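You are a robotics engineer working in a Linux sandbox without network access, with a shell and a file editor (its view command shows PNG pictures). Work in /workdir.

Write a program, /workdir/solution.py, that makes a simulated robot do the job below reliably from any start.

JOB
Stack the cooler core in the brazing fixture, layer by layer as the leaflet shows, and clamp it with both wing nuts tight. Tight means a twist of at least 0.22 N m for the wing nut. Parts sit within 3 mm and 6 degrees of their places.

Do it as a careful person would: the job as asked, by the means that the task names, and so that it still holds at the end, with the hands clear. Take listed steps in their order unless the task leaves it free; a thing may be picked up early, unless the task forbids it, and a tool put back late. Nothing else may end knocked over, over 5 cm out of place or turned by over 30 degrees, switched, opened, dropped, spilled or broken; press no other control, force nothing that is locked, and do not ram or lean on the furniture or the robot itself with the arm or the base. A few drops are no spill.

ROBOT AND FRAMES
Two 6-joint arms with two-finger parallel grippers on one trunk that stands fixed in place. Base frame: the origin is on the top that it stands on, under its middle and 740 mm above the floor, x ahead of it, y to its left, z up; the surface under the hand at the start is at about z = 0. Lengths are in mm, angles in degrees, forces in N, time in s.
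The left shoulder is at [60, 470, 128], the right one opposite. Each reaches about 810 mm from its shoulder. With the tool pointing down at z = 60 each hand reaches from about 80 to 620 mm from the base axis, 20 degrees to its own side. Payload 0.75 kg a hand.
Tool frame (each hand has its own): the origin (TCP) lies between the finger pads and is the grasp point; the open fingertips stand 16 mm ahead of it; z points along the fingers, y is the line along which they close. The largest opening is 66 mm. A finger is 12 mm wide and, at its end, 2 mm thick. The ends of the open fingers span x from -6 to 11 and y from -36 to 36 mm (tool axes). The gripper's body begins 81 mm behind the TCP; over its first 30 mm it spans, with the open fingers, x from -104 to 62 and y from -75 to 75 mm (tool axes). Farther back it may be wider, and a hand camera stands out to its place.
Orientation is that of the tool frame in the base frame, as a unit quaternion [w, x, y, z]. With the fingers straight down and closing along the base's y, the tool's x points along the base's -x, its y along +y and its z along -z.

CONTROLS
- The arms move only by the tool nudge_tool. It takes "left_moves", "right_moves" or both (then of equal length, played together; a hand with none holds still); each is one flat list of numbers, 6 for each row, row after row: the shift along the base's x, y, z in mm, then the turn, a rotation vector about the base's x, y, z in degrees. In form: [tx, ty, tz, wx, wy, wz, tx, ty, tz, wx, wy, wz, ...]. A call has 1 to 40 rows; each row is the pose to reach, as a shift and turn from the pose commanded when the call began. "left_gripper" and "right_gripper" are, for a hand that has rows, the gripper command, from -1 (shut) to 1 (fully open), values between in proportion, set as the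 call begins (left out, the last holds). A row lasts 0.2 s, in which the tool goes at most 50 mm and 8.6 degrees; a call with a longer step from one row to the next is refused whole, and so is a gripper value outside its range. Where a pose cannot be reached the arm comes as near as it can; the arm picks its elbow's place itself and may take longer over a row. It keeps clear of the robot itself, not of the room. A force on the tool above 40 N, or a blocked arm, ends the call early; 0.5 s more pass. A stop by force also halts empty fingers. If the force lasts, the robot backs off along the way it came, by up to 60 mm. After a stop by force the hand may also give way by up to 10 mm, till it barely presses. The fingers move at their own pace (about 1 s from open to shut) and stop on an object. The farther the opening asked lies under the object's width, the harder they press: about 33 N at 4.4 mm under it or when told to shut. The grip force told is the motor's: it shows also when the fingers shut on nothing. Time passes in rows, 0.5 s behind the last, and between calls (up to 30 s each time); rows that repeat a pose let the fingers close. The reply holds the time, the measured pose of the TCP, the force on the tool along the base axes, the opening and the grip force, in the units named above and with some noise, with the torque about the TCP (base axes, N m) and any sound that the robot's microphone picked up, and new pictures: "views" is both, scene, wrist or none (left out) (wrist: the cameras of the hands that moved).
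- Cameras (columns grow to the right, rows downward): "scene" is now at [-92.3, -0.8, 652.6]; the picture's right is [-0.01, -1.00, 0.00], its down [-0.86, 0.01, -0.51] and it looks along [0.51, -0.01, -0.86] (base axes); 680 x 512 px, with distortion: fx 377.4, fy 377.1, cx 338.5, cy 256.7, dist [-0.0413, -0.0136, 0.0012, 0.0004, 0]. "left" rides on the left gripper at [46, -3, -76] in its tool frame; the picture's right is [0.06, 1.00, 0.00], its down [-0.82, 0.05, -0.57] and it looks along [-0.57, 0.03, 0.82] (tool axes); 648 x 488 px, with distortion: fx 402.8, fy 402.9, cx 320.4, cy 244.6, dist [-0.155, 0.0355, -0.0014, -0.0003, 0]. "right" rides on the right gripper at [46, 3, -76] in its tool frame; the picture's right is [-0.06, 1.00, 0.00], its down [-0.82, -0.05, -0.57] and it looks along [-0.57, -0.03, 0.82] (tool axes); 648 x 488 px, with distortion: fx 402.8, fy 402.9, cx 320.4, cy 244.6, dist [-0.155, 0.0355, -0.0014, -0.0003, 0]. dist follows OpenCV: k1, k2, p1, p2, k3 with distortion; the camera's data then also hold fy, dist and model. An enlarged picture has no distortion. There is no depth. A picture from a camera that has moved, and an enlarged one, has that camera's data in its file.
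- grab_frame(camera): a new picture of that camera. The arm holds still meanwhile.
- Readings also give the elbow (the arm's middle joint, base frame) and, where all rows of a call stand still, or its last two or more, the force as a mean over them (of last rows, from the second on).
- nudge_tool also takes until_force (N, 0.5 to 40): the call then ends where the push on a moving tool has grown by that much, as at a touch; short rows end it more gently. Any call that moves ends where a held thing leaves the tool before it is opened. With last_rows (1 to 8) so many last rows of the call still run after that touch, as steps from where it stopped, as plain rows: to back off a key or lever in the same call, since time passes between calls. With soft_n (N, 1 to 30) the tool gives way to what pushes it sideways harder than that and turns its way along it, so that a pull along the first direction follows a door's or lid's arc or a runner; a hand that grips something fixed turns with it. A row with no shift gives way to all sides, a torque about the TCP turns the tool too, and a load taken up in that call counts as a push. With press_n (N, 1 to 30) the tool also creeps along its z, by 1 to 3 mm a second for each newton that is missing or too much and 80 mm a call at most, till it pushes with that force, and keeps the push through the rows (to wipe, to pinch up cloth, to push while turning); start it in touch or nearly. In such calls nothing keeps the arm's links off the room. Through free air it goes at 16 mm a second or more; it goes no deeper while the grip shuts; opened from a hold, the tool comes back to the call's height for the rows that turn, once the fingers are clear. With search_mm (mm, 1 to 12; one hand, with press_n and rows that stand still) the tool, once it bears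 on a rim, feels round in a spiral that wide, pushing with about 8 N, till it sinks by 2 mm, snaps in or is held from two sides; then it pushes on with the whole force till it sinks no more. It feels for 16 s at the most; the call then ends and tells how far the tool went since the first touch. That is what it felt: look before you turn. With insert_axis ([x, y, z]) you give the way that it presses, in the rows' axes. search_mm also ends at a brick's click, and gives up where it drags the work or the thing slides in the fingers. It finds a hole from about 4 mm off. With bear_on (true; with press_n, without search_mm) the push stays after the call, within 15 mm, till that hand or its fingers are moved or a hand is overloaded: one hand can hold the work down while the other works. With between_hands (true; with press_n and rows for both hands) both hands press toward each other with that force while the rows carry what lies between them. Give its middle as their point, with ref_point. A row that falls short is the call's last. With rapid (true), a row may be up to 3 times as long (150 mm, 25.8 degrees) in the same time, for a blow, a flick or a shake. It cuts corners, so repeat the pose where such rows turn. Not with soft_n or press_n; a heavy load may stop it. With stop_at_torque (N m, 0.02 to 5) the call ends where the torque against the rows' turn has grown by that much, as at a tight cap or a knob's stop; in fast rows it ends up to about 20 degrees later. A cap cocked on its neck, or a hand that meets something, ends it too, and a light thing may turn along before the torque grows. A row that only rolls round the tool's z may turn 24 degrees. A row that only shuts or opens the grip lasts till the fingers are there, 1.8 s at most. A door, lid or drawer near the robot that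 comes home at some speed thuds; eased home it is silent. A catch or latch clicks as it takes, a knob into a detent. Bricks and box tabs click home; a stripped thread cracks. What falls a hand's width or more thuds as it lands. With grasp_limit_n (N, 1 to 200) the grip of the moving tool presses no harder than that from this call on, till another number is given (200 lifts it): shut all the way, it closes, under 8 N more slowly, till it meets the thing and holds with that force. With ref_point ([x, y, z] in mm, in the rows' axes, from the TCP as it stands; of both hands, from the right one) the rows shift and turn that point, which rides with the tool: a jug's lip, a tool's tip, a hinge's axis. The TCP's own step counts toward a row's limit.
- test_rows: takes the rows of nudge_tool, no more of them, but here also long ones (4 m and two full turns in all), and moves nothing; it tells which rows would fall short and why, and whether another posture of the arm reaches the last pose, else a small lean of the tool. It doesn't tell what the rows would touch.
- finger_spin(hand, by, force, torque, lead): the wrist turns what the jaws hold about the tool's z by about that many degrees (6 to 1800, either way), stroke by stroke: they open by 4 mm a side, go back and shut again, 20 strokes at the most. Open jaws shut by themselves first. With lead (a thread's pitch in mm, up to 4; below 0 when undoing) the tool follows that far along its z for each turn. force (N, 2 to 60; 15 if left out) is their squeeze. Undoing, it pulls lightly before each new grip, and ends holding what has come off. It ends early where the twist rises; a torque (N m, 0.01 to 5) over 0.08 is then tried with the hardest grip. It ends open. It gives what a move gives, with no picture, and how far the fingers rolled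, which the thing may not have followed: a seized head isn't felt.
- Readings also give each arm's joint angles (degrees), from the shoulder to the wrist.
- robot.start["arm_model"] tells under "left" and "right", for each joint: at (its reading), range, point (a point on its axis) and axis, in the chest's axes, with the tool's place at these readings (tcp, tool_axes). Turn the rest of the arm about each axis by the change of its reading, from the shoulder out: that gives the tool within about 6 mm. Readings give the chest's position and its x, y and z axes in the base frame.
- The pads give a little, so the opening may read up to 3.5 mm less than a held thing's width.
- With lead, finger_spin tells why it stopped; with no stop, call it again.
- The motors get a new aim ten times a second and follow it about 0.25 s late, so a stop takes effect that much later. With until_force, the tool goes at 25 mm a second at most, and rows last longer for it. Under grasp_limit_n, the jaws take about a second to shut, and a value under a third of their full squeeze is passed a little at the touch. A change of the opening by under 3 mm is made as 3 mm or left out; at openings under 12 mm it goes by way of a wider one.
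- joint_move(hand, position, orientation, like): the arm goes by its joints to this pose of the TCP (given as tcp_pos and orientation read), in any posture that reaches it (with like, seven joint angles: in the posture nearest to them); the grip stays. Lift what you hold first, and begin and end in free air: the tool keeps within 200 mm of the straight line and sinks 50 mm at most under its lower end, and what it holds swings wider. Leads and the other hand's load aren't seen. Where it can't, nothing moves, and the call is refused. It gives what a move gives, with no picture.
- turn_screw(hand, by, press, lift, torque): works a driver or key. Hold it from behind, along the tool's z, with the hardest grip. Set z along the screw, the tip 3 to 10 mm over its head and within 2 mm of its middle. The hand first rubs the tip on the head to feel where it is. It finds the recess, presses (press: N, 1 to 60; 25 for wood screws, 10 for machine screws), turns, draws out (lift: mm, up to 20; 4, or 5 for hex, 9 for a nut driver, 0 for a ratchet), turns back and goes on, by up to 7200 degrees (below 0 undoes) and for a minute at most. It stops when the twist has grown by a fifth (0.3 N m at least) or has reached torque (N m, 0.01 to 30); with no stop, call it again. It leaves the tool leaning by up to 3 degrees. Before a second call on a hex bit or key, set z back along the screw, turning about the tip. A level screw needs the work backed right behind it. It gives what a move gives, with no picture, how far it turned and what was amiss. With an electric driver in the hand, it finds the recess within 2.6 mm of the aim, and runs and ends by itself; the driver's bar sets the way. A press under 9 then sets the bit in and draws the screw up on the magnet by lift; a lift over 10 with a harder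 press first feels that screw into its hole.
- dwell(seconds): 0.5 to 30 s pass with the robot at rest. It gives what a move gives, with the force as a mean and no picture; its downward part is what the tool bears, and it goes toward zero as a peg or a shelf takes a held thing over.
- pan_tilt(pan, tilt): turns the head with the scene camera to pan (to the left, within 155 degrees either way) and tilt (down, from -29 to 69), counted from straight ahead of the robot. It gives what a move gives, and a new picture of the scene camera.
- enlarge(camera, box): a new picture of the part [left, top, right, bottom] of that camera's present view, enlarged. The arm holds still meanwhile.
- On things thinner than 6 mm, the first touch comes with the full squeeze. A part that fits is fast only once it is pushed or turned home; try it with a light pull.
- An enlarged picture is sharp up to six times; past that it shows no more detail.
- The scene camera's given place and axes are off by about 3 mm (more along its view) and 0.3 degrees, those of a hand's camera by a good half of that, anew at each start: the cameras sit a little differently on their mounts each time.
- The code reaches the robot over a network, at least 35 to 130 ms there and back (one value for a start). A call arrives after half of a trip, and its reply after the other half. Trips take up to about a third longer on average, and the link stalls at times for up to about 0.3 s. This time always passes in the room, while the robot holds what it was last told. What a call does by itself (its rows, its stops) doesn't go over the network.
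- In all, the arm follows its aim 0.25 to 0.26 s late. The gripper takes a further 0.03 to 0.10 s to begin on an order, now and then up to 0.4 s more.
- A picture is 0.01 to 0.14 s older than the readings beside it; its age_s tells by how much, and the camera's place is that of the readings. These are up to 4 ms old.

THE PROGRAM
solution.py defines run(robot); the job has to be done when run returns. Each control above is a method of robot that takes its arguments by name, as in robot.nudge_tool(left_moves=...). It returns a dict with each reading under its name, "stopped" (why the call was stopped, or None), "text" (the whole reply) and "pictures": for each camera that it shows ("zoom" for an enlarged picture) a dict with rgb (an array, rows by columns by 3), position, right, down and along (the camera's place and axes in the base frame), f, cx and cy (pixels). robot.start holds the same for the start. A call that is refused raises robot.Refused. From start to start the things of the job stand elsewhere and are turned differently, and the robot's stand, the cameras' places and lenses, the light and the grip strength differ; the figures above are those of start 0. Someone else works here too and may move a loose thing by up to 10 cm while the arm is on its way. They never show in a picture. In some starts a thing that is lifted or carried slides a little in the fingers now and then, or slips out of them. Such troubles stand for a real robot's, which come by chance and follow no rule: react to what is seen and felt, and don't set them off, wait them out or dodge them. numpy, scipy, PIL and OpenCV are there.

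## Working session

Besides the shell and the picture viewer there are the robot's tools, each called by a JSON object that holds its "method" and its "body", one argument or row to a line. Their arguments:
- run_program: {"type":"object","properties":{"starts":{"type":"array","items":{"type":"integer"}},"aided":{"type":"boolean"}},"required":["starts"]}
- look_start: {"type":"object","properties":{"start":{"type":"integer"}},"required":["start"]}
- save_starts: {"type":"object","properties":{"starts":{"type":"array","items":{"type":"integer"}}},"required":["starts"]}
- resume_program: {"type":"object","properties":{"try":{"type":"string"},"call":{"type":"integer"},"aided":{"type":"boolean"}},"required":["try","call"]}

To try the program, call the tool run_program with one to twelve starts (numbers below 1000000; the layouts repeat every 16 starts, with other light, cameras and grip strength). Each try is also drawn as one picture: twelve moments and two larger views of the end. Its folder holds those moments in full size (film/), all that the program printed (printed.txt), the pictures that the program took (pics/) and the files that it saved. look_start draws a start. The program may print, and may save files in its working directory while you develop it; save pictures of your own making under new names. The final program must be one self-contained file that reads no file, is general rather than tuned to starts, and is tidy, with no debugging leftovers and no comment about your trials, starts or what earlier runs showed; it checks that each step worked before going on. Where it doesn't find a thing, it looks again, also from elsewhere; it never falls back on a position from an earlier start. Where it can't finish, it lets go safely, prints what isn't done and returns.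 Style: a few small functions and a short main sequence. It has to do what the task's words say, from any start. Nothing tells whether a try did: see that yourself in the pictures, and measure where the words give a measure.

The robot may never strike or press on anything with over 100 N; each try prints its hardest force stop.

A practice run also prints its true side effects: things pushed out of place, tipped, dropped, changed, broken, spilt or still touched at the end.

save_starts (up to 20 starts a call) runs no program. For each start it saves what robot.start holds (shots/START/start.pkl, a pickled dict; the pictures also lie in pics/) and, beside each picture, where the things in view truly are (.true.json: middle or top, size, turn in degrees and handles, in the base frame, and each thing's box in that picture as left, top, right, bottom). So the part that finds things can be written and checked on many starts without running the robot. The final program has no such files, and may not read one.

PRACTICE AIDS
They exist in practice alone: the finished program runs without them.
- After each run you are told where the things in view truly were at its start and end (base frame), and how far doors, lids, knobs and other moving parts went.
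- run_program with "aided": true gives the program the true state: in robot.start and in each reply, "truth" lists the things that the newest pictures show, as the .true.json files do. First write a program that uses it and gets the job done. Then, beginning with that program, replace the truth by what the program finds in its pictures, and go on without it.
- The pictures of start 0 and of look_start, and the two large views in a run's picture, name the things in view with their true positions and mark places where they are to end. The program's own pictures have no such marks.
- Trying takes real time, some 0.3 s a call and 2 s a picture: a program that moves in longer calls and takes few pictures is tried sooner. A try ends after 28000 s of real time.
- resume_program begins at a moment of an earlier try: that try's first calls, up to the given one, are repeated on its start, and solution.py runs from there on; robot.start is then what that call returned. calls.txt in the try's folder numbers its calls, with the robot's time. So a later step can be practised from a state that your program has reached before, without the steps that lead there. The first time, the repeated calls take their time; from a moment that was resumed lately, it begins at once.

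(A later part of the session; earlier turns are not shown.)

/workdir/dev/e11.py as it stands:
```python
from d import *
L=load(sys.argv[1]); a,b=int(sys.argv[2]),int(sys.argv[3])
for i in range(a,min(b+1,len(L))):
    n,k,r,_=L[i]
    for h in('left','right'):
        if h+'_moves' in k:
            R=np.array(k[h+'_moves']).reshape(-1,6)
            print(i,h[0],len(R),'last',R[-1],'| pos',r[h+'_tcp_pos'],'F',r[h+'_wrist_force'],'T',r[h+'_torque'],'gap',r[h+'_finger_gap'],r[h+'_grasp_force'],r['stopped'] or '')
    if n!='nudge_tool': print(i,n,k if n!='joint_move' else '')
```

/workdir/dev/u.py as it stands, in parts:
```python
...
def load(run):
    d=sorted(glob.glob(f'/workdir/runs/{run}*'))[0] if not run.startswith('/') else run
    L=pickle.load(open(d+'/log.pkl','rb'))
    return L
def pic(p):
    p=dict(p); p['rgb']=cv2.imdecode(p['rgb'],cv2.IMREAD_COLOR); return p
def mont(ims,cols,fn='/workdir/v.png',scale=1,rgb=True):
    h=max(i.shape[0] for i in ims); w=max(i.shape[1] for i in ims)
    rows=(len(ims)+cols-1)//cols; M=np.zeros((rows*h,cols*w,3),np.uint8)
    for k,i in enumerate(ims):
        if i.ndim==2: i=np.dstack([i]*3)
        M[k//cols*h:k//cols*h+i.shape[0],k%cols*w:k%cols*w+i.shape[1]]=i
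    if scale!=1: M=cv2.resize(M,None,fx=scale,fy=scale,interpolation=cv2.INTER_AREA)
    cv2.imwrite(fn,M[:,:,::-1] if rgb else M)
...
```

```bash
cd /workdir; for i in 100 101 102 103; do echo "--- $i"; grep -E "INJECT|hunt|tracked|truth|track_down|TROUBLE|^==| take |survey" runs/029_start$i/trace.txt | grep -v practice | cut -c1-150 | sed 's/  */ /g'; done > dev/a.txt; sed -n '/--- 100/,/--- 101/p' dev/a.txt
```

```text
--- 100
survey @13 t16 missing []
== thick plate @79 t172
 take right thick plate [ 140.9 -149.7 12. ] yaw 86 hold [ 0. 0. -1.6] lean 5 cost 0.4 to [259.1 73. 18. ] @79 t172
INJECT drop thick plate [ 142.2 -147.6 126.8] @89 t193
 hunt thick plate [ 144. -146.5 9.5] ypr [83.3 2.7 0.5] @95 t202
 hunt thick plate [ 142.4 -148. 14.2] ypr [-94.4 -0. -0.4] @102 t220
 fit 26 @102 track_down q 0.89/521 s 0.90 x [-0.1 -0.1 -0.3 0.5 0. 0.3]
 tracked thick plate [ 142.2 -147.9 13.9] ypr [-94.2 -0. 0.1] @102 t220
 truth [143.0, -150.0, 15.0] yaw -94.0 tilt 0 [12.0, 17.0]
survey @111 t240 missing []
== thick plate @112 t240
 take right thick plate [ 142.2 -147.9 11.4] yaw -94 hold [ 0. 0. -1.6] lean 5 cost 0.4 to [259.1 73. 18. ] @112 t240
== short bar @146 t307
 take right short bar [ 319.8 -290.4 0. ] yaw 99 hold [0. 0. 1.5] lean 0 cost 0.0 to [259.2 -1.5 21.1] @146 t307
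INJECT drop short bar [291.9 -58. 131.3] @158 t336
 hunt short bar [293.6 -56.5 5.5] ypr [118.5 15.8 0.1] @164 t347
 hunt short bar [292.7 -57.9 6. ] ypr [-59.8 -15.2 0.6] @171 t365
 fit 36 @171 track_down q 0.84/197 s 0.86 x [ 0.6 -0.4 1. -0.1 -4.4 0.2]
 tracked short bar [292.3 -58. 7. ] ypr [-59.6 -19.6 0.4] @171 t365
 truth [292.0, -60.0, 5.0] yaw 120.0 tilt 0 [0.0, 10.0]
 truth [119.0, -6.0, 5.0] yaw -58.0 tilt 0 [0.0, 10.0]
survey @180 t385 missing []
== short bar @181 t385
 take right short bar [293.2 -59.4 2.3] yaw 120 hold [0. 0. 5.6] lean 16 cost 12.2 to [ 319.7 -290.4 0. ] @181 t385
 take right short bar [ 319.6 -289.8 0. ] yaw 99 hold [0. 0. 1.5] lean 0 cost 0.0 to [259.2 -1.5 21.1] @197 t439
== wide fin @228 t501
 take left wide fin [223.7 382.6 0. ] yaw 79 hold [0. 0. 1.5] lean 0 cost 0.0 to [259.1 78.6 21. ] @228 t501
INJECT drop wide fin [233.3 371.4 115.4] @238 t521
 hunt wide fin [229.5 368.2 10.4] ypr [-101.6 -1.1 3.7] @244 t529
 hunt wide fin [236.5 372.6 -0.1] ypr [-101.7 0.1 3.8] @250 t544
 fit 48 @250 track_down q 0.83/448 s 0.83 x [-0.3 -0.5 -0.6 -1.9 -0.4 0.5]
 tracked wide fin [236.3 373. -0.8] ypr [-101.2 -0.3 1.8] @250 t544
 truth [234.0, 367.0, 5.0] yaw -101.0 tilt 0 [0.0, 10.0]
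 truth [152.0, 233.0, 5.0] yaw -177.0 tilt 0 [0.0, 10.0]
survey @259 t564 missing []
== wide fin @260 t564
 take left wide fin [236.4 372.9 -5.8] yaw -101 hold [0. 0. 1.5] lean 0 cost 0.0 to [259. 78.6 21.1] @260 t564
== short bar @296 t637
 take left short bar [476.8 339. 0. ] yaw 47 hold [0. 0. 1.5] lean 0 cost 0.0 to [259. 146.8 21. ] @296 t637
INJECT drop short bar [476.6 338.9 31. ] @304 t653
 hunt short bar [468.8 331.6 15.9] ypr [-153.6 -39. 4. ] @311 t665
 hunt short bar [477.1 338.4 5.1] ypr [-133.6 -7.3 -0.5] @317 t680
 fit 57 @317 track_down q 0.89/176 s 0.76 x [-0.9 0.4 -0.1 0.6 1.8 0.3]
 tracked short bar [477.8 338.7 4.9] ypr [-133.2 -5.6 0. ] @317 t680
 truth [478.0, 335.0, 5.0] yaw 47.0 tilt 0 [0.0, 10.0]
survey @326 t701 missing []
== short bar @327 t701
 take left short bar [477.5 338.4 -0.1] yaw -133 hold [0. 0. 1.5] lean 0 cost 0.0 to [259. 146.8 21. ] @327 t701
== thin sheet @364 t779
 take right thin sheet [ 225.5 -156.3 12. ] yaw 86 hold [ 0. 0. -2.6] lean 5 cost 0.4 to [259.1 73. 34.1] @364 t779
INJECT drop thin sheet [ 226.1 -154.1 129.8] @375 t802
 hunt thin sheet [ 230.1 -154.3 7.6] ypr [-95.9 -3.2 -2.9] @381 t811
 hunt thin sheet [ 225.9 -154. 13.7] ypr [-94.8 0.1 -0.7] @388 t828
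 fit 69 @388 track_down q 1.00/529 s 0.99 x [-0.2 0.1 -0.8 0.8 -0.2 0.2]
 tracked thin sheet [ 226. -153.8 12.9] ypr [-94.7 -0. 0.2] @388 t828
 truth [311.0, -165.0, 13.0] yaw -94.0 tilt 0 [12.0, 14.0]
 truth [227.0, -156.0, 13.0] yaw -95.0 tilt 0 [12.0, 14.0]
survey @397 t849 missing []
== thin sheet @398 t849
 take right thin sheet [ 226. -153.8 12.1] yaw -95 hold [ 0. 0. -2.6] lean 5 cost 0.4 to [259.1 73.1 34.1] @398 t849
== long bar @426 t907
 take left long bar [409.4 207.9 0. ] yaw -2 hold [0. 0. 4.5] lean 0 cost 0.0 to [280.6 73.1 32.6] @426 t907
INJECT drop long bar [410.5 205.9 119.5] @437 t928
 hunt long bar [408.4 206.4 9.3] ypr [-1.7 -1.4 13.8] @444 t938
 hunt long bar [409.4 204.8 5.1] ypr [ -2. 0. -13.6] @451 t954
 fit 79 @451 track_down q 0.74/401 s 0.68 x [ 0.8 0.1 -0.8 0.2 0. 0.3]
 tracked long bar [410.2 204.6 4.3] ypr [ -1.7 0.1 -13.3] @451 t954
 truth [411.0, 202.0, 5.0] yaw -2.0 tilt 0 [0.0, 10.0]
survey @460 t974 missing []
== long bar @461 t974
 take left long bar [410.2 203.5 -0.6] yaw -2 hold [0. 0. 4.5] lean 0 cost 0.0 to [280.6 73.1 32.6] @461 t974
== narrow fin @494 t1037
 take left narrow fin [405.2 350.3 0. ] yaw 91 hold [0. 0. 4.5] lean 0 cost 0.0 to [253.5 73.1 32.6] @494 t1037
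INJECT drop narrow fin [405.2 350.7 120.6] @505 t1060
 hunt narrow fin [403.6 348. 6.6] ypr [90.7 0.1 1.6] @512 t1070
 hunt narrow fin [405.2 350.1 5.5] ypr [90.2 0.3 0.2] @518 t1085
 fit 89 @518 track_down q 0.99/463 s 0.95 x [ 0.8 -0.4 -0.6 0.2 -0.2 0.1]
 tracked narrow fin [405.6 350.9 4.9] ypr [90.3 0.1 0.3] @518 t1085
 truth [406.0, 347.0, 5.0] yaw 90.0 tilt 0 [0.0, 10.0]
survey @527 t1105 missing []
== narrow fin @528 t1105
 take left narrow fin [405.6 350.9 -0.1] yaw 90 hold [0. 0. 4.5] lean 0 cost 0.0 to [253.7 73.1 32.6] @528 t1105
== long bar @557 t1168
 take left long bar [611.8 339.1 0. ] yaw -150 hold [0. 0. 4.5] lean 0 cost 0.0 to [238.5 73. 32.6] @557 t1168
INJECT drop long bar [516.2 255.1 122.4] @571 t1198
 hunt long bar [495.4 245.3 30.2] ypr [ 44.6 7.9 -11.8] @578 t1209
 hunt long bar [512.5 250.2 8.3] ypr [-132.7 -0.3 20. ] @585 t1226
 fit 98 @585 track_down q 0.86/293 s 0.80 x [-0.7 0.8 -0.8 3.1 0.3 -0.1]
 tracked long bar [513.5 250.1 7.7] ypr [-132.7 0. 23.1] @585 t1226
 truth [514.0, 248.0, 5.0] yaw -133.0 tilt 0 [0.0, 10.0]
survey @594 t1247 missing []
== long bar @595 t1247
 take left long bar [515. 248.8 3.1] yaw -133 hold [0. 0. 4.5] lean 0 cost 0.0 to [238.7 72.9 32.7] @595 t1247
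TROUBLE @639 t1333 Trouble: the long bar does not lie in its place.
 hunt long bar [238.9 75.9 32.7] ypr [-84.9 9.1 8.6] @642 t1334
 hunt long bar [247.9 75.6 19.5] ypr [ 89. 2.3 -27.8] @649 t1353
 fit 106 @649 track_down q 0.69/13 s 0.52 x [ 0.1 0.1 0.1 0. -0.2 0.1]
 tracked long bar [247.8 75.6 19.5] ypr [ 89.2 2.2 -27.8] @649 t1353
 truth [239.0, 73.0, 33.0] yaw -90.0 tilt 90 [28.0, 38.0]
 truth [283.0, 69.0, 33.0] yaw -90.0 tilt 0 [28.0, 38.0]
survey @658 t1373 missing []
== long bar @659 t1373
 take right long bar [250.1 75.4 15.1] yaw 89 hold [-20. 0. 6.7] lean 25 cost 333.0 to [239.4 72.9 32.7] @659 t1373
TROUBLE @665 t1418 Trouble: the long bar is not where it was.
 hunt long bar [243. 79.2 25.2] ypr [-89.5 0.4 5.5] @674 t1436
 hunt long bar [246.4 75.4 18.4] ypr [89. 1.9 -7.3] @681 t1454
 fit 110 @681 track_down q 0.58/11 s 0.47 x [-0.2 0.1 -0.1 -0. 0.2 0.3]
 tracked long bar [246.3 75.2 18.2] ypr [89.2 2.1 -7.4] @681 t1454
 truth [239.0, 73.0, 33.0] yaw -90.0 tilt 90 [28.0, 38.0]
 truth [283.0, 69.0, 33.0] yaw -90.0 tilt 0 [28.0, 38.0]
survey @690 t1475 missing []
== long bar @691 t1475
 take right long bar [247. 75. 13.3] yaw 89 hold [-20. 0. 6.5] lean 31 cost 358.3 to [460. -80. 0.] @691 t1475
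TROUBLE @697 t1520 Trouble: the long bar is not where it was.
--- 101
```

```bash
cd /workdir; sed -n '/--- 101/,$p' dev/a.txt | grep -v -E "^survey|^==" | awk '{print substr($0,1,125)}'; sed -n '/== narrow fin @528/,/== long bar @557/p;/== long bar @595/,/TROUBLE/p' runs/029_start100/trace.txt | cut -c1-140
```

```text
--- 101
 take right thick plate [ 309.9 -261.7 12. ] yaw 85 hold [ 0. 0. -2.] lean 0 cost 0.0 to [259.3 -29.8 17.6] @81 t172
INJECT drop thick plate [ 308.6 -260.8 41.5] @93 t194
 hunt thick plate [ 310.9 -261.9 12.1] ypr [81.1 4.6 5.4] @100 t204
 hunt thick plate [ 308.5 -261.1 14.4] ypr [-95.6 0. -1.2] @106 t218
 fit 27 @106 track_down q 0.98/526 s 0.98 x [ 0.3 0.2 -0.9 0.9 0.1 0.3]
 tracked thick plate [ 308.6 -261.4 13.5] ypr [-95.2 0.1 -0.3] @106 t218
 truth [309.0, -261.0, 15.0] yaw -95.0 tilt 0 [12.0, 17.0]
 take right thick plate [ 308.6 -261.4 11. ] yaw -95 hold [ 0. 0. -2.] lean 0 cost 0.0 to [259.3 -29.8 17.4] @116 t238
 take right short bar [ 319.6 -382.8 0. ] yaw 76 hold [0. 0. 1.5] lean 0 cost 0.0 to [ 259.2 -104.3 20.4] @150 t297
INJECT drop short bar [ 259. -104.4 98. ] @167 t330
 hunt short bar [ 263. -105.2 15.6] ypr [89.7 -2.5 -2.4] @175 t343
 hunt short bar [ 260.1 -105. 20.3] ypr [90.5 6.9 0.5] @182 t360
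 fit 42 @182 track_down q 0.94/152 s 0.87 x [-0.6 0.2 0.3 -0.9 1.2 -0.6]
 tracked short bar [ 259.8 -105.4 20.7] ypr [89.9 8.1 -0.4] @182 t360
 truth [260.0, -105.0, 22.0] yaw -90.0 tilt 0 [17.0, 27.0]
 truth [156.0, -85.0, 5.0] yaw 54.0 tilt 0 [0.0, 10.0]
 take right short bar [ 259.8 -106.1 15.8] yaw -90 hold [0. 0. 1.5] lean 0 cost 0.0 to [ 259.3 -104.3 20.2] @192 t379
 take left wide fin [132.8 301.9 0. ] yaw 18 hold [0. 0. 1.5] lean 0 cost 0.0 to [259.5 -24.2 20.2] @219 t430
INJECT drop wide fin [259. -23.2 96. ] @235 t462
 hunt wide fin [231.6 0.8 72.9] ypr [ 2.3 61. 59.1] @243 t476
 hunt wide fin [262.6 -24.9 15.1] ypr [ 92.9 -6. -12.7] @250 t495
 fit 53 @250 track_down q 0.84/242 s 0.85 x [-0.3 0.3 -0.1 2. 0. 0.3]
 tracked wide fin [262.5 -25.2 15. ] ypr [ 93.2 -5.8 -10.7] @250 t495
 truth [311.0, 142.0, 5.0] yaw -170.0 tilt 0 [0.0, 10.0]
 truth [260.0, -25.0, 22.0] yaw -90.0 tilt 0 [17.0, 27.0]
 take left wide fin [263.4 -24.7 10.1] yaw -87 hold [-20. 0. 4.7] lean 8 cost 13.0 to [132.1 301.1 0. ] @260 t515
 take left wide fin [133.8 299.1 0. ] yaw 17 hold [0. 0. 1.5] lean 0 cost 0.0 to [259.5 -24.2 20.1] @278 t584
 take left short bar [105.7 118.3 0. ] yaw 51 hold [0. 0. 1.5] lean 0 cost 0.0 to [259.7 44. 20.1] @309 t643
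INJECT drop short bar [111.8 116.9 100.2] @322 t667
 hunt short bar [113.3 116.8 13.8] ypr [-175.4 26.5 -14.6] @328 t676
 hunt short bar [114.4 115.1 5.9] ypr [ 9.7 -12.8 0.2] @335 t694
 fit 63 @335 track_down q 0.67/196 s 0.48 x [ 0. 0.2 -0.2 -0.1 -0.2 -0.1]
 tracked short bar [114.4 115.3 5.7] ypr [ 9.6 -13. 0.1] @335 t694
 truth [114.0, 114.0, 5.0] yaw 10.0 tilt 0 [0.0, 10.0]
 take left short bar [115.5 115.5 0.8] yaw 10 hold [0. 0. 1.5] lean 0 cost 0.0 to [259.7 44. 20.1] @345 t714
TROUBLE @350 t725 Trouble: the short bar is not where it was.
 hunt short bar [112. 115.1 16.3] ypr [-174.3 28.2 -12.5] @357 t737
 hunt short bar [114.3 115.7 6. ] ypr [-170.5 12.3 -0.7] @364 t755
 fit 67 @364 track_down q 0.65/196 s 0.49 x [-0.1 -0.2 -0.2 0.5 1.2 0. ]
 tracked short bar [114.3 115.9 5.8] ypr [-170.4 13.5 -0.2] @364 t755
 truth [114.0, 114.0, 5.0] yaw 10.0 tilt 0 [0.0, 10.0]
 take left short bar [115.5 116.1 0.9] yaw 10 hold [0. 0. 1.5] lean 0 cost 0.0 to [259.7 44. 20. ] @374 t774
TROUBLE @379 t786 Trouble: the short bar is not where it was.
 hunt short bar [113.5 116.9 13.1] ypr [-175.1 27.1 -13.9] @386 t798
 hunt short bar [113.4 115.4 4.3] ypr [ 9.2 -2.1 -0.2] @393 t816
 fit 71 @393 track_down q 0.93/197 s 0.75 x [-0.1 -0.2 -0.1 0.1 1.8 0.3]
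 tracked short bar [113.5 115.2 4.1] ypr [ 9.6 -0.3 -0.2] @393 t816
 truth [114.0, 114.0, 5.0] yaw 10.0 tilt 0 [0.0, 10.0]
 take left short bar [113.6 115.2 -0.9] yaw 10 hold [0. 0. 1.5] lean 0 cost 0.0 to [259.7 44. 20. ] @403 t836
 take right thin sheet [ 393.7 -270.7 12. ] yaw 85 hold [ 0. 0. -3.] lean 0 cost 0.0 to [259.6 -29.8 33. ] @439 t904
INJECT drop thin sheet [259.7 -29.4 99.6] @458 t940
 hunt thin sheet [272.2 -29. 6.2] ypr [91.4 -3. -1.2] @466 t954
 hunt thin sheet [259.8 -30.1 28.4] ypr [90. 0.1 -0.1] @473 t972
 fit 84 @473 track_down q 0.89/491 s 0.81 x [-0.1 0.2 -0.7 0.1 0. 0.1]
 tracked thin sheet [259.6 -30.2 27.6] ypr [90.1 0.1 0. ] @473 t972
 truth [260.0, -30.0, 28.0] yaw 90.0 tilt 0 [27.0, 29.0]
 take left long bar [455.2 228.8 0. ] yaw 74 hold [0. 0. 4.5] lean 0 cost 0.0 to [281.1 -29.9 31.4] @485 t993
INJECT drop long bar [280.7 -29.5 97.8] @503 t1027
 hunt long bar [272.4 -34.3 11.9] ypr [-90.1 -1. -3.6] @511 t1041
 hunt long bar [260.7 -31.1 32.8] ypr [-89.4 0.5 -0.1] @518 t1060
 fit 89 @518 track_down q 0.99/464 s 0.95 x [-0.3 0.3 0.2 0.6 -0.4 -0.1]
 tracked long bar [260.9 -30.7 33. ] ypr [-89.4 0.1 0.5] @518 t1060
 truth [261.0, -31.0, 33.0] yaw -89.0 tilt 0 [28.0, 38.0]
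 take left long bar [260.9 -30.7 28. ] yaw -89 hold [0. 0. 4.5] lean 0 cost 0.0 to [281.1 -29.9 31.4] @528 t1080
 take left narrow fin [379.8 283.8 0. ] yaw 102 hold [0. 0. 4.5] lean 0 cost 0.0 to [254. -29.8 31.5] @559 t1144
INJECT drop narrow fin [380.7 275.2 123.6] @573 t1170
 hunt narrow fin [367.7 268.5 22.3] ypr [-83.6 -1.6 22.2] @580 t1180
 hunt narrow fin [384.9 276.5 4.6] ypr [-85.1 -0. -57.3] @586 t1194
 fit 99 @586 track_down q 0.86/470 s 0.61 x [ 1. -0.2 -0.2 0. 0.2 0.3]
 tracked narrow fin [384.7 275.5 4.7] ypr [-85.1 0.4 -57.3] @586 t1194
 truth [381.0, 275.0, 5.0] yaw -84.0 tilt 0 [0.0, 10.0]
 take left narrow fin [380.5 275.2 2. ] yaw -85 hold [0. 0. 6.3] lean 20 cost 4.0 to [254. -29.8 31.5] @596 t1214
TROUBLE @604 t1231 Trouble: the left arm was stopped: stopped in row 4 (left hand): the force on the tool passed its limit at
 hunt narrow fin [368.4 269.8 14.3] ypr [-80. 2.7 -20.2] @613 t1246
 hunt narrow fin [375.1 274.7 4.2] ypr [-83.1 0.1 -10.1] @619 t1260
 fit 103 @619 track_down q 0.99/466 s 0.98 x [ 0.7 0.8 0.1 3. -0.1 -0.2]
 tracked narrow fin [375.7 274. 4.2] ypr [-83.3 -0.1 -7.1] @619 t1260
 truth [376.0, 274.0, 5.0] yaw -83.0 tilt 0 [0.0, 10.0]
 take left narrow fin [375.1 274. -0.8] yaw -83 hold [0. 0. 4.5] lean 0 cost 0.0 to [254. -29.8 31.5] @629 t1280
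TROUBLE @663 t1346 Trouble: the narrow fin does not lie in its place.
 hunt narrow fin [262.9 -32.7 21.9] ypr [-92.9 -3.5 -60.3] @666 t1348
 hunt narrow fin [267.1 -32.2 19.1] ypr [-90. 0.1 -63.2] @673 t1366
 fit 109 @673 track_down q 0.96/299 s 0.54 x [ 0.1 -0.5 -0.9 -4.6 -0.1 -0.3]
 tracked narrow fin [266.3 -32.2 18.8] ypr [-90. -0.2 -67.9] @673 t1366
 truth [263.0, -31.0, 38.0] yaw -90.0 tilt 19 [28.0, 49.0]
TROUBLE @683 t1386 Trouble: no arm can bring the narrow fin to its place.
--- 102
 take right thick plate [ 256.6 -194.3 12. ] yaw 88 hold [ 0. 0. -1.6] lean 5 cost 0.3 to [262.5 71.4 17.8] @79 t165
INJECT drop thick plate [274.2 -90.6 142.1] @90 t188
 hunt thick plate [273.3 -90. 3.4] ypr [-160.9 0.4 0.1] @96 t198
 hunt thick plate [275.1 -90.5 2.8] ypr [-160. -0. -0.9] @103 t216
 fit 26 @103 track_down q 0.86/515 s 0.58 x [-0.5 -0.2 -0.9 0. 0.4 0.2]
 tracked thick plate [275.5 -90.2 1.9] ypr [-159.8 0.4 -0.9] @103 t216
 truth [273.0, -92.0, 3.0] yaw -160.0 tilt 0 [0.0, 5.0]
 take right thick plate [275.5 -90.1 -0.6] yaw -160 hold [10. 0. -1.1] lean 10 cost 15.0 to [262.5 71.5 17.6] @113 t236
TROUBLE @124 t288 Trouble: the right hand met something 4 mm too early.
 hunt thick plate [273. -90.1 4. ] ypr [-161. 0.1 0.5] @132 t306
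 hunt thick plate [274.7 -90.4 2.9] ypr [-160.1 -0.4 -0.2] @139 t323
 fit 30 @139 track_down q 0.91/520 s 0.74 x [-0.4 0. -1. -0.4 0.4 0.2]
 tracked thick plate [275.1 -90.3 1.9] ypr [-159.9 0.1 -0.7] @139 t323
 truth [273.0, -92.0, 3.0] yaw -160.0 tilt 0 [0.0, 5.0]
 take right thick plate [275.1 -90.3 -0.6] yaw -160 hold [10. 0. -1.1] lean 10 cost 15.0 to [262.6 71.5 17.5] @149 t343
TROUBLE @160 t394 Trouble: the right hand met something 4 mm too early.
 hunt thick plate [271.4 -89.8 7.2] ypr [-161.1 0.1 1.4] @168 t412
 hunt thick plate [274.7 -90.5 3. ] ypr [-160.1 -0.1 -0.8] @175 t429
 fit 34 @175 track_down q 0.91/521 s 0.83 x [-0.3 -0.1 -1.3 -0. -0.1 0.2]
 tracked thick plate [274.9 -90.4 1.8] ypr [-159.9 -0.1 -0.8] @175 t429
 truth [273.0, -92.0, 3.0] yaw -160.0 tilt 0 [0.0, 5.0]
 take right thick plate [274.9 -90.3 -0.7] yaw -160 hold [10. 0. -1.1] lean 10 cost 15.2 to [262.6 71.5 17.5] @185 t448
TROUBLE @196 t502 Trouble: the right hand met something 4 mm too early.
--- 103
 take right thick plate [ 181.5 -162.2 12. ] yaw 97 hold [ 0. 0. -1.6] lean 5 cost 0.3 to [259.1 65.8 18. ] @79 t166
INJECT drop thick plate [235.1 8. 139.5] @91 t192
 hunt thick plate [277.2 82.3 6.3] ypr [-6.2 -1.5 0.6] @97 t203
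 hunt thick plate [272.6 81. 14.7] ypr [173.8 0.3 1.2] @104 t221
 fit 26 @104 track_down q 0.86/512 s 0.84 x [-0.2 0. -0.4 -0.5 -0.4 0.2]
 tracked thick plate [272.8 80.9 14.3] ypr [174. -0.1 0.7] @104 t221
 truth [273.0, 85.0, 15.0] yaw 174.0 tilt 0 [12.0, 17.0]
 take left thick plate [272.8 80.9 11.8] yaw -6 hold [0. 0. 6.1] lean 21 cost 81.0 to [140. 0. 0.] @114 t241
TROUBLE @122 t288 Trouble: the jaws closed to 0 mm on the thick plate.
 hunt thick plate [274.3 104.5 7.3] ypr [-0.4 -1.6 4.6] @129 t302
 hunt thick plate [270.9 103.2 15.2] ypr [ 0.2 -0.2 0.7] @136 t319
 fit 30 @136 track_down q 0.86/388 s 0.85 x [-0.6 -0.1 -0.7 -1.5 0.4 0.1]
 tracked thick plate [270.4 103.1 14.5] ypr [ 0.3 0.2 -0.7] @136 t319
 truth [271.0, 107.0, 15.0] yaw -180.0 tilt 0 [12.0, 17.0]
 take left thick plate [270.4 103.1 12. ] yaw 0 hold [0. 0. 6.9] lean 31 cost 69.0 to [160. 80. 0.] @146 t338
TROUBLE @157 t394 Trouble: the jaws closed to 61 mm on the thick plate.
 hunt thick plate [275.1 101.8 8.5] ypr [-1. -1.5 -0.5] @165 t408
 hunt thick plate [271.8 100.8 14.3] ypr [-0.7 -0.5 1.3] @172 t426
 fit 34 @172 track_down q 0.86/541 s 0.84 x [ 0.1 -0.2 -0.1 -1.8 0.5 0.3]
 tracked thick plate [271.9 100.7 14.3] ypr [-0.4 0. -0.5] @172 t426
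 truth [272.0, 105.0, 15.0] yaw 180.0 tilt 0 [12.0, 17.0]
 take left thick plate [271.9 100.7 11.8] yaw 180 hold [-10. 0. 6.5] lean 26 cost 71.9 to [140. 40. 0.] @182 t446
TROUBLE @190 t494 Trouble: the left arm was stopped: stopped in row 6 (left hand): the force on the tool passed its limit at 
== narrow fin @528 t1105
 take left narrow fin [405.6 350.9  -0.1] yaw 90 hold [0.  0.  4.5] lean 0 cost 0.0  to [253.7  73.1  32.6] @528 t1105
  fit 91 @531 take_bearings q 0.08/1 s 0.51 x [-0. -0. -0.  0. -0.  0.]
  lower z34 [ 0.7 -0.4  0.4  0.1  0.1 -0.1] @532
  fit 92 @533 look_at/hand narrow fin q 1.00/114 s 0.97 x [-2.3  0.5  2.  -0.   0.3 -0.1]
  top 11.9
  lower z6 [-0.5 -0.4 -0.5  0.1  0.2 -0.2] @535
  trim z6 [-0.5 -0.4 -0.5  0.1  0.2 -0.2] @535
 took gap 31.9 force 9.7 @536 t1123
  trim z103 [ 0.1  0.5  0.5 -0.2 -0.1 -0.2] @543
  fin 93 @544 check_aim/head narrow fin True [ 1.3 -2.3 -0.   0.   0.   0.5]
  trim z103 [-0.2 -0.3  0.6  0.  -0.1  0. ] @547
  lower z39 [-0.1  0.  -0.7  0.1  0.  -0.1] @548
  lower z39 [-4.3 -1.3 -1.4  0.4  0.4 -0.2] @549
  fin 94 @557 stack_part/head narrow fin True [ 0.6 -1.9  0.   0.   0.   0. ]
== long bar @557 t1168
== long bar @595 t1247
 take left long bar [515.  248.8   3.1] yaw -133 hold [0.  0.  4.5] lean 0 cost 0.0  to [238.7  72.9  32.7] @595 t1247
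  fit 100 @598 take_bearings q 0.94/392 s 0.91 x [ 0.2 -0.1 -0.1  0.1  0.  -0. ]
  lower z37 [-0.2 -0.1  0.1  0.2 -0.  -0.1] @599
  fit 101 @600 look_at/hand long bar q 0.99/158 s 0.46 x [ 1.3 -1.3 -4.4 -2.9  0.6 -0.3]
  top 8.6
  lower z3 [ 1.1 -0.4  2.7 -0.2 -0.4 -0. ] @605
  trim z3 [ 0.9 -0.8  2.3  0.2 -0.1  0.1] @608
 took gap 8.8 force 32.3 @609 t1276
  fit 102 @613 check_grip/hand long bar q 0.97/107 s 0.93 x [ 1.5 -0.  -1.2 -0.  -1.6 -0.1]
  trim z107 [ 0.1 -0.5  0.4 -0.3 -0.2 -0.1] @616
  fit 103 @617 check_grip/hand long bar q 0.99/107 s 0.94 x [ 0.3  0.  -0.5 -0.  -0.2 -0. ]
  fit 104 @618 check_aim/head long bar q 0.92/120 s 0.57 x [-0.7  0.2  1.4 -0.3  0.8 -0.1]
  trim z106 [0.1 0.7 0.8 0.6 0.5 0.1] @622
  lower z50 [ 0.2 -1.3  0.3 -0.1  0.2  0.2] @623
  lower z49 [ 1.4 -1.   1.9 -0.3 -0.2  0. ] @624
  lower z39 [ 0.5 -1.   3.9 -0.5 -0.3 -0.2] @628
  trim z39 [ 0.5 -0.7  3.8 -0.1 -0.2 -0. ] @631
  fit 105 @639 stack_part/head long bar q 0.98/188 s 0.79 x [-2.6  0.7  0.1 -0.1  0.1 -0.1]
TROUBLE @639 t1333 Trouble: the long bar does not lie in its place.
```

```bash
cd /workdir/dev; sed -n '/== narrow fin @629/,/TROUBLE/p' ../runs/029_start101/trace.txt | cut -c1-140; python3 e11.py 029_start101 648 660 | cut -c1-200;  python3 - <<'E'
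from d import *
ims=[]
for run,i in(('029_start100',557),('029_start101',663),('029_start100',639),('029_start103',97)):
    im=pic(load(run)[i][2]['pictures']['zoom'])['rgb']; ims.append(np.clip(255*(im/255)**.7,0,255).astype(np.uint8)[60:460])
mont(ims,2)
E
```

```text
== narrow fin @629 t1280
 take left narrow fin [375.1 274.   -0.8] yaw -83 hold [0.  0.  4.5] lean 0 cost 0.0  to [254.  -29.8  31.5] @629 t1280
  @630 nudge_tool stopped: None stops so far: 1, the hardest at 48 N
  @631 nudge_tool stopped: None stops so far: 1, the hardest at 48 N
  fit 105 @632 take_bearings q 0.98/396 s 0.98 x [ 0.1 -0.   0.   0.   0.  -0. ]
  @633 nudge_tool stopped: None stops so far: 1, the hardest at 48 N
  lower z34 [ 0.  -0.9 -0.7 -0.2 -0.  -0.1] @633
  fit 106 @634 look_at/hand narrow fin q 0.75/116 s 0.60 x [-0.2  0.5  0.8  0.2 -0.3 -1.1]
  top 9.9
  @635 nudge_tool stopped: None stops so far: 1, the hardest at 48 N
  @636 nudge_tool stopped: None stops so far: 1, the hardest at 48 N
  lower z4 [-0.5 -0.7 -0.1 -0.1 -0.2  0.1] @636
  trim z4 [-0.5 -0.7 -0.1 -0.1 -0.2  0.1] @636
  @637 nudge_tool stopped: None stops so far: 1, the hardest at 48 N
 took gap 32.3 force 12.0 @637 t1296
  @638 nudge_tool stopped: None stops so far: 1, the hardest at 48 N
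  @639 nudge_tool stopped: None stops so far: 1, the hardest at 48 N
  @640 nudge_tool stopped: None stops so far: 1, the hardest at 48 N
  @641 nudge_tool stopped: None stops so far: 1, the hardest at 48 N
  @642 nudge_tool stopped: None stops so far: 1, the hardest at 48 N
  @643 nudge_tool stopped: None stops so far: 1, the hardest at 48 N
  @644 nudge_tool stopped: None stops so far: 1, the hardest at 48 N
  @645 nudge_tool stopped: None stops so far: 1, the hardest at 48 N
  trim z102 [-0.2 -0.7  1.1 -0.9  0.3 -0. ] @645
  fin 107 @646 check_aim/head narrow fin True [-0.3  0.3  0.   0.   0.   0.5]
  @647 nudge_tool stopped: None stops so far: 1, the hardest at 48 N
  @648 nudge_tool stopped: None stops so far: 1, the hardest at 48 N
  @649 nudge_tool stopped: None stops so far: 1, the hardest at 48 N
  trim z102 [-0.4 -0.1  0.3 -0.4  0.4 -0.1] @649
  @650 nudge_tool stopped: None stops so far: 1, the hardest at 48 N
  @651 nudge_tool stopped: None stops so far: 1, the hardest at 48 N
  lower z38 [-2.   1.  -1.   0.1  0.3 -0.3] @651
  @652 nudge_tool stopped: None stops so far: 1, the hardest at 48 N
  @653 nudge_tool stopped: None stops so far: 1, the hardest at 48 N
  @654 nudge_tool stopped: None stops so far: 1, the hardest at 48 N
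  @655 nudge_tool stopped: None stops so far: 1, the hardest at 48 N
  lower z38 [ 0.  -0.2  3.4  0.1 -0.  -0.1] @655
  @656 nudge_tool stopped: None stops so far: 1, the hardest at 48 N
  @657 nudge_tool stopped: None stops so far: 1, the hardest at 48 N
  @658 nudge_tool stopped: None stops so far: 1, the hardest at 48 N
  @659 nudge_tool stopped: None stops so far: 1, the hardest at 48 N
  @660 nudge_tool stopped: None stops so far: 1, the hardest at 48 N
  @661 joint_move stopped: None stops so far: 1, the hardest at 48 N
  fin 108 @663 stack_part/head narrow fin False [0. 0. 0. 0. 0. 0.]
TROUBLE @663 t1346 Trouble: the narrow fin does not lie in its place.
648 l 5 last [-0.14  0.14  2.11  0.25  0.07 -0.04] | pos [254.8, -34.4, 120.0] F [2.1, -6.7, -0.8] T [0.01, -0.08, -0.02] gap 32.3 11.1 
649 l 5 last [-0.25  0.53  0.77  0.09  0.03  0.  ] | pos [254.6, -33.1, 119.4] F [-0.2, 1.0, -3.0] T [-0.2, -0.1, 0.0] gap 32.3 11.6 
650 l 17 last [  1.08  -2.56 -64.87   0.41  -0.32   0.35] | pos [254.2, -33.7, 57.7] F [-3.7, 8.5, -2.7] T [-0.13, -0.08, 0.03] gap 32.1 10.9 
651 l 5 last [ 0. -0.  0.  0.  0. -0.] | pos [253.2, -32.4, 54.0] F [-1.8, 1.7, -2.8] T [-0.2, -0.03, -0.05] gap 32.1 11.7 
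652 l 10 last [ 9.16  0.07  0.18 -0.02 -0.04 -0.02] | pos [264.9, -33.8, 58.6] F [3.5, -6.9, 3.2] T [0.28, 0.12, -0.03] gap 32.1 11.3 
653 l 6 last [ 0. -0.  0.  0.  0. -0.] | pos [264.9, -33.5, 57.3] F [-1.0, 4.2, -0.6] T [-0.07, -0.14, 0.0] gap 32.5 11.9 
654 l 6 last [-0.  0. -0. -0. -0.  0.] | pos [264.3, -33.3, 57.5] F [-1.2, 1.8, -1.1] T [0.02, 0.02, -0.01] gap 32.6 12.5 
655 l 6 last [-0.  0. -0. -0.  0. -0.] | pos [264.2, -33.5, 58.4] F [-3.5, 9.4, -2.8] T [-0.13, -0.13, 0.0] gap 32.6 12.1 
656 l 2 last [0. 0. 0. 0. 0. 0.] | pos [264.1, -33.8, 58.8] F [0.8, -0.1, 0.0] T [0.21, 0.12, -0.03] gap 43.5 0.0 
657 l 11 last [-1.36  2.3  64.06  0.09  0.03 -0.37] | pos [264.3, -33.7, 126.5] F [-3.5, 8.4, -3.4] T [-0.17, -0.1, -0.01] gap 43.5 0.1 
658 l 5 last [ 0.07  0.63 18.64 -0.15 -0.15 -0.17] | pos [264.3, -33.4, 145.8] F [-4.9, 10.6, -3.8] T [-0.17, -0.12, -0.01] gap 43.5 0.1 
659 l 20 last [111.5  410.84 120.94   1.01   1.04  55.46] | pos [381.0, 374.7, 269.0] F [7.2, -1.8, 3.0] T [-0.01, -0.12, -0.01] gap 43.5 0.2 
660 l 19 last [-145.63  140.49  -16.99   -0.09    0.2    34.71] | pos [230.9, 517.3, 259.1] F [1.7, 0.4, 1.7] T [-0.01, 0.12, -0.02] gap 43.5 0.0 
```

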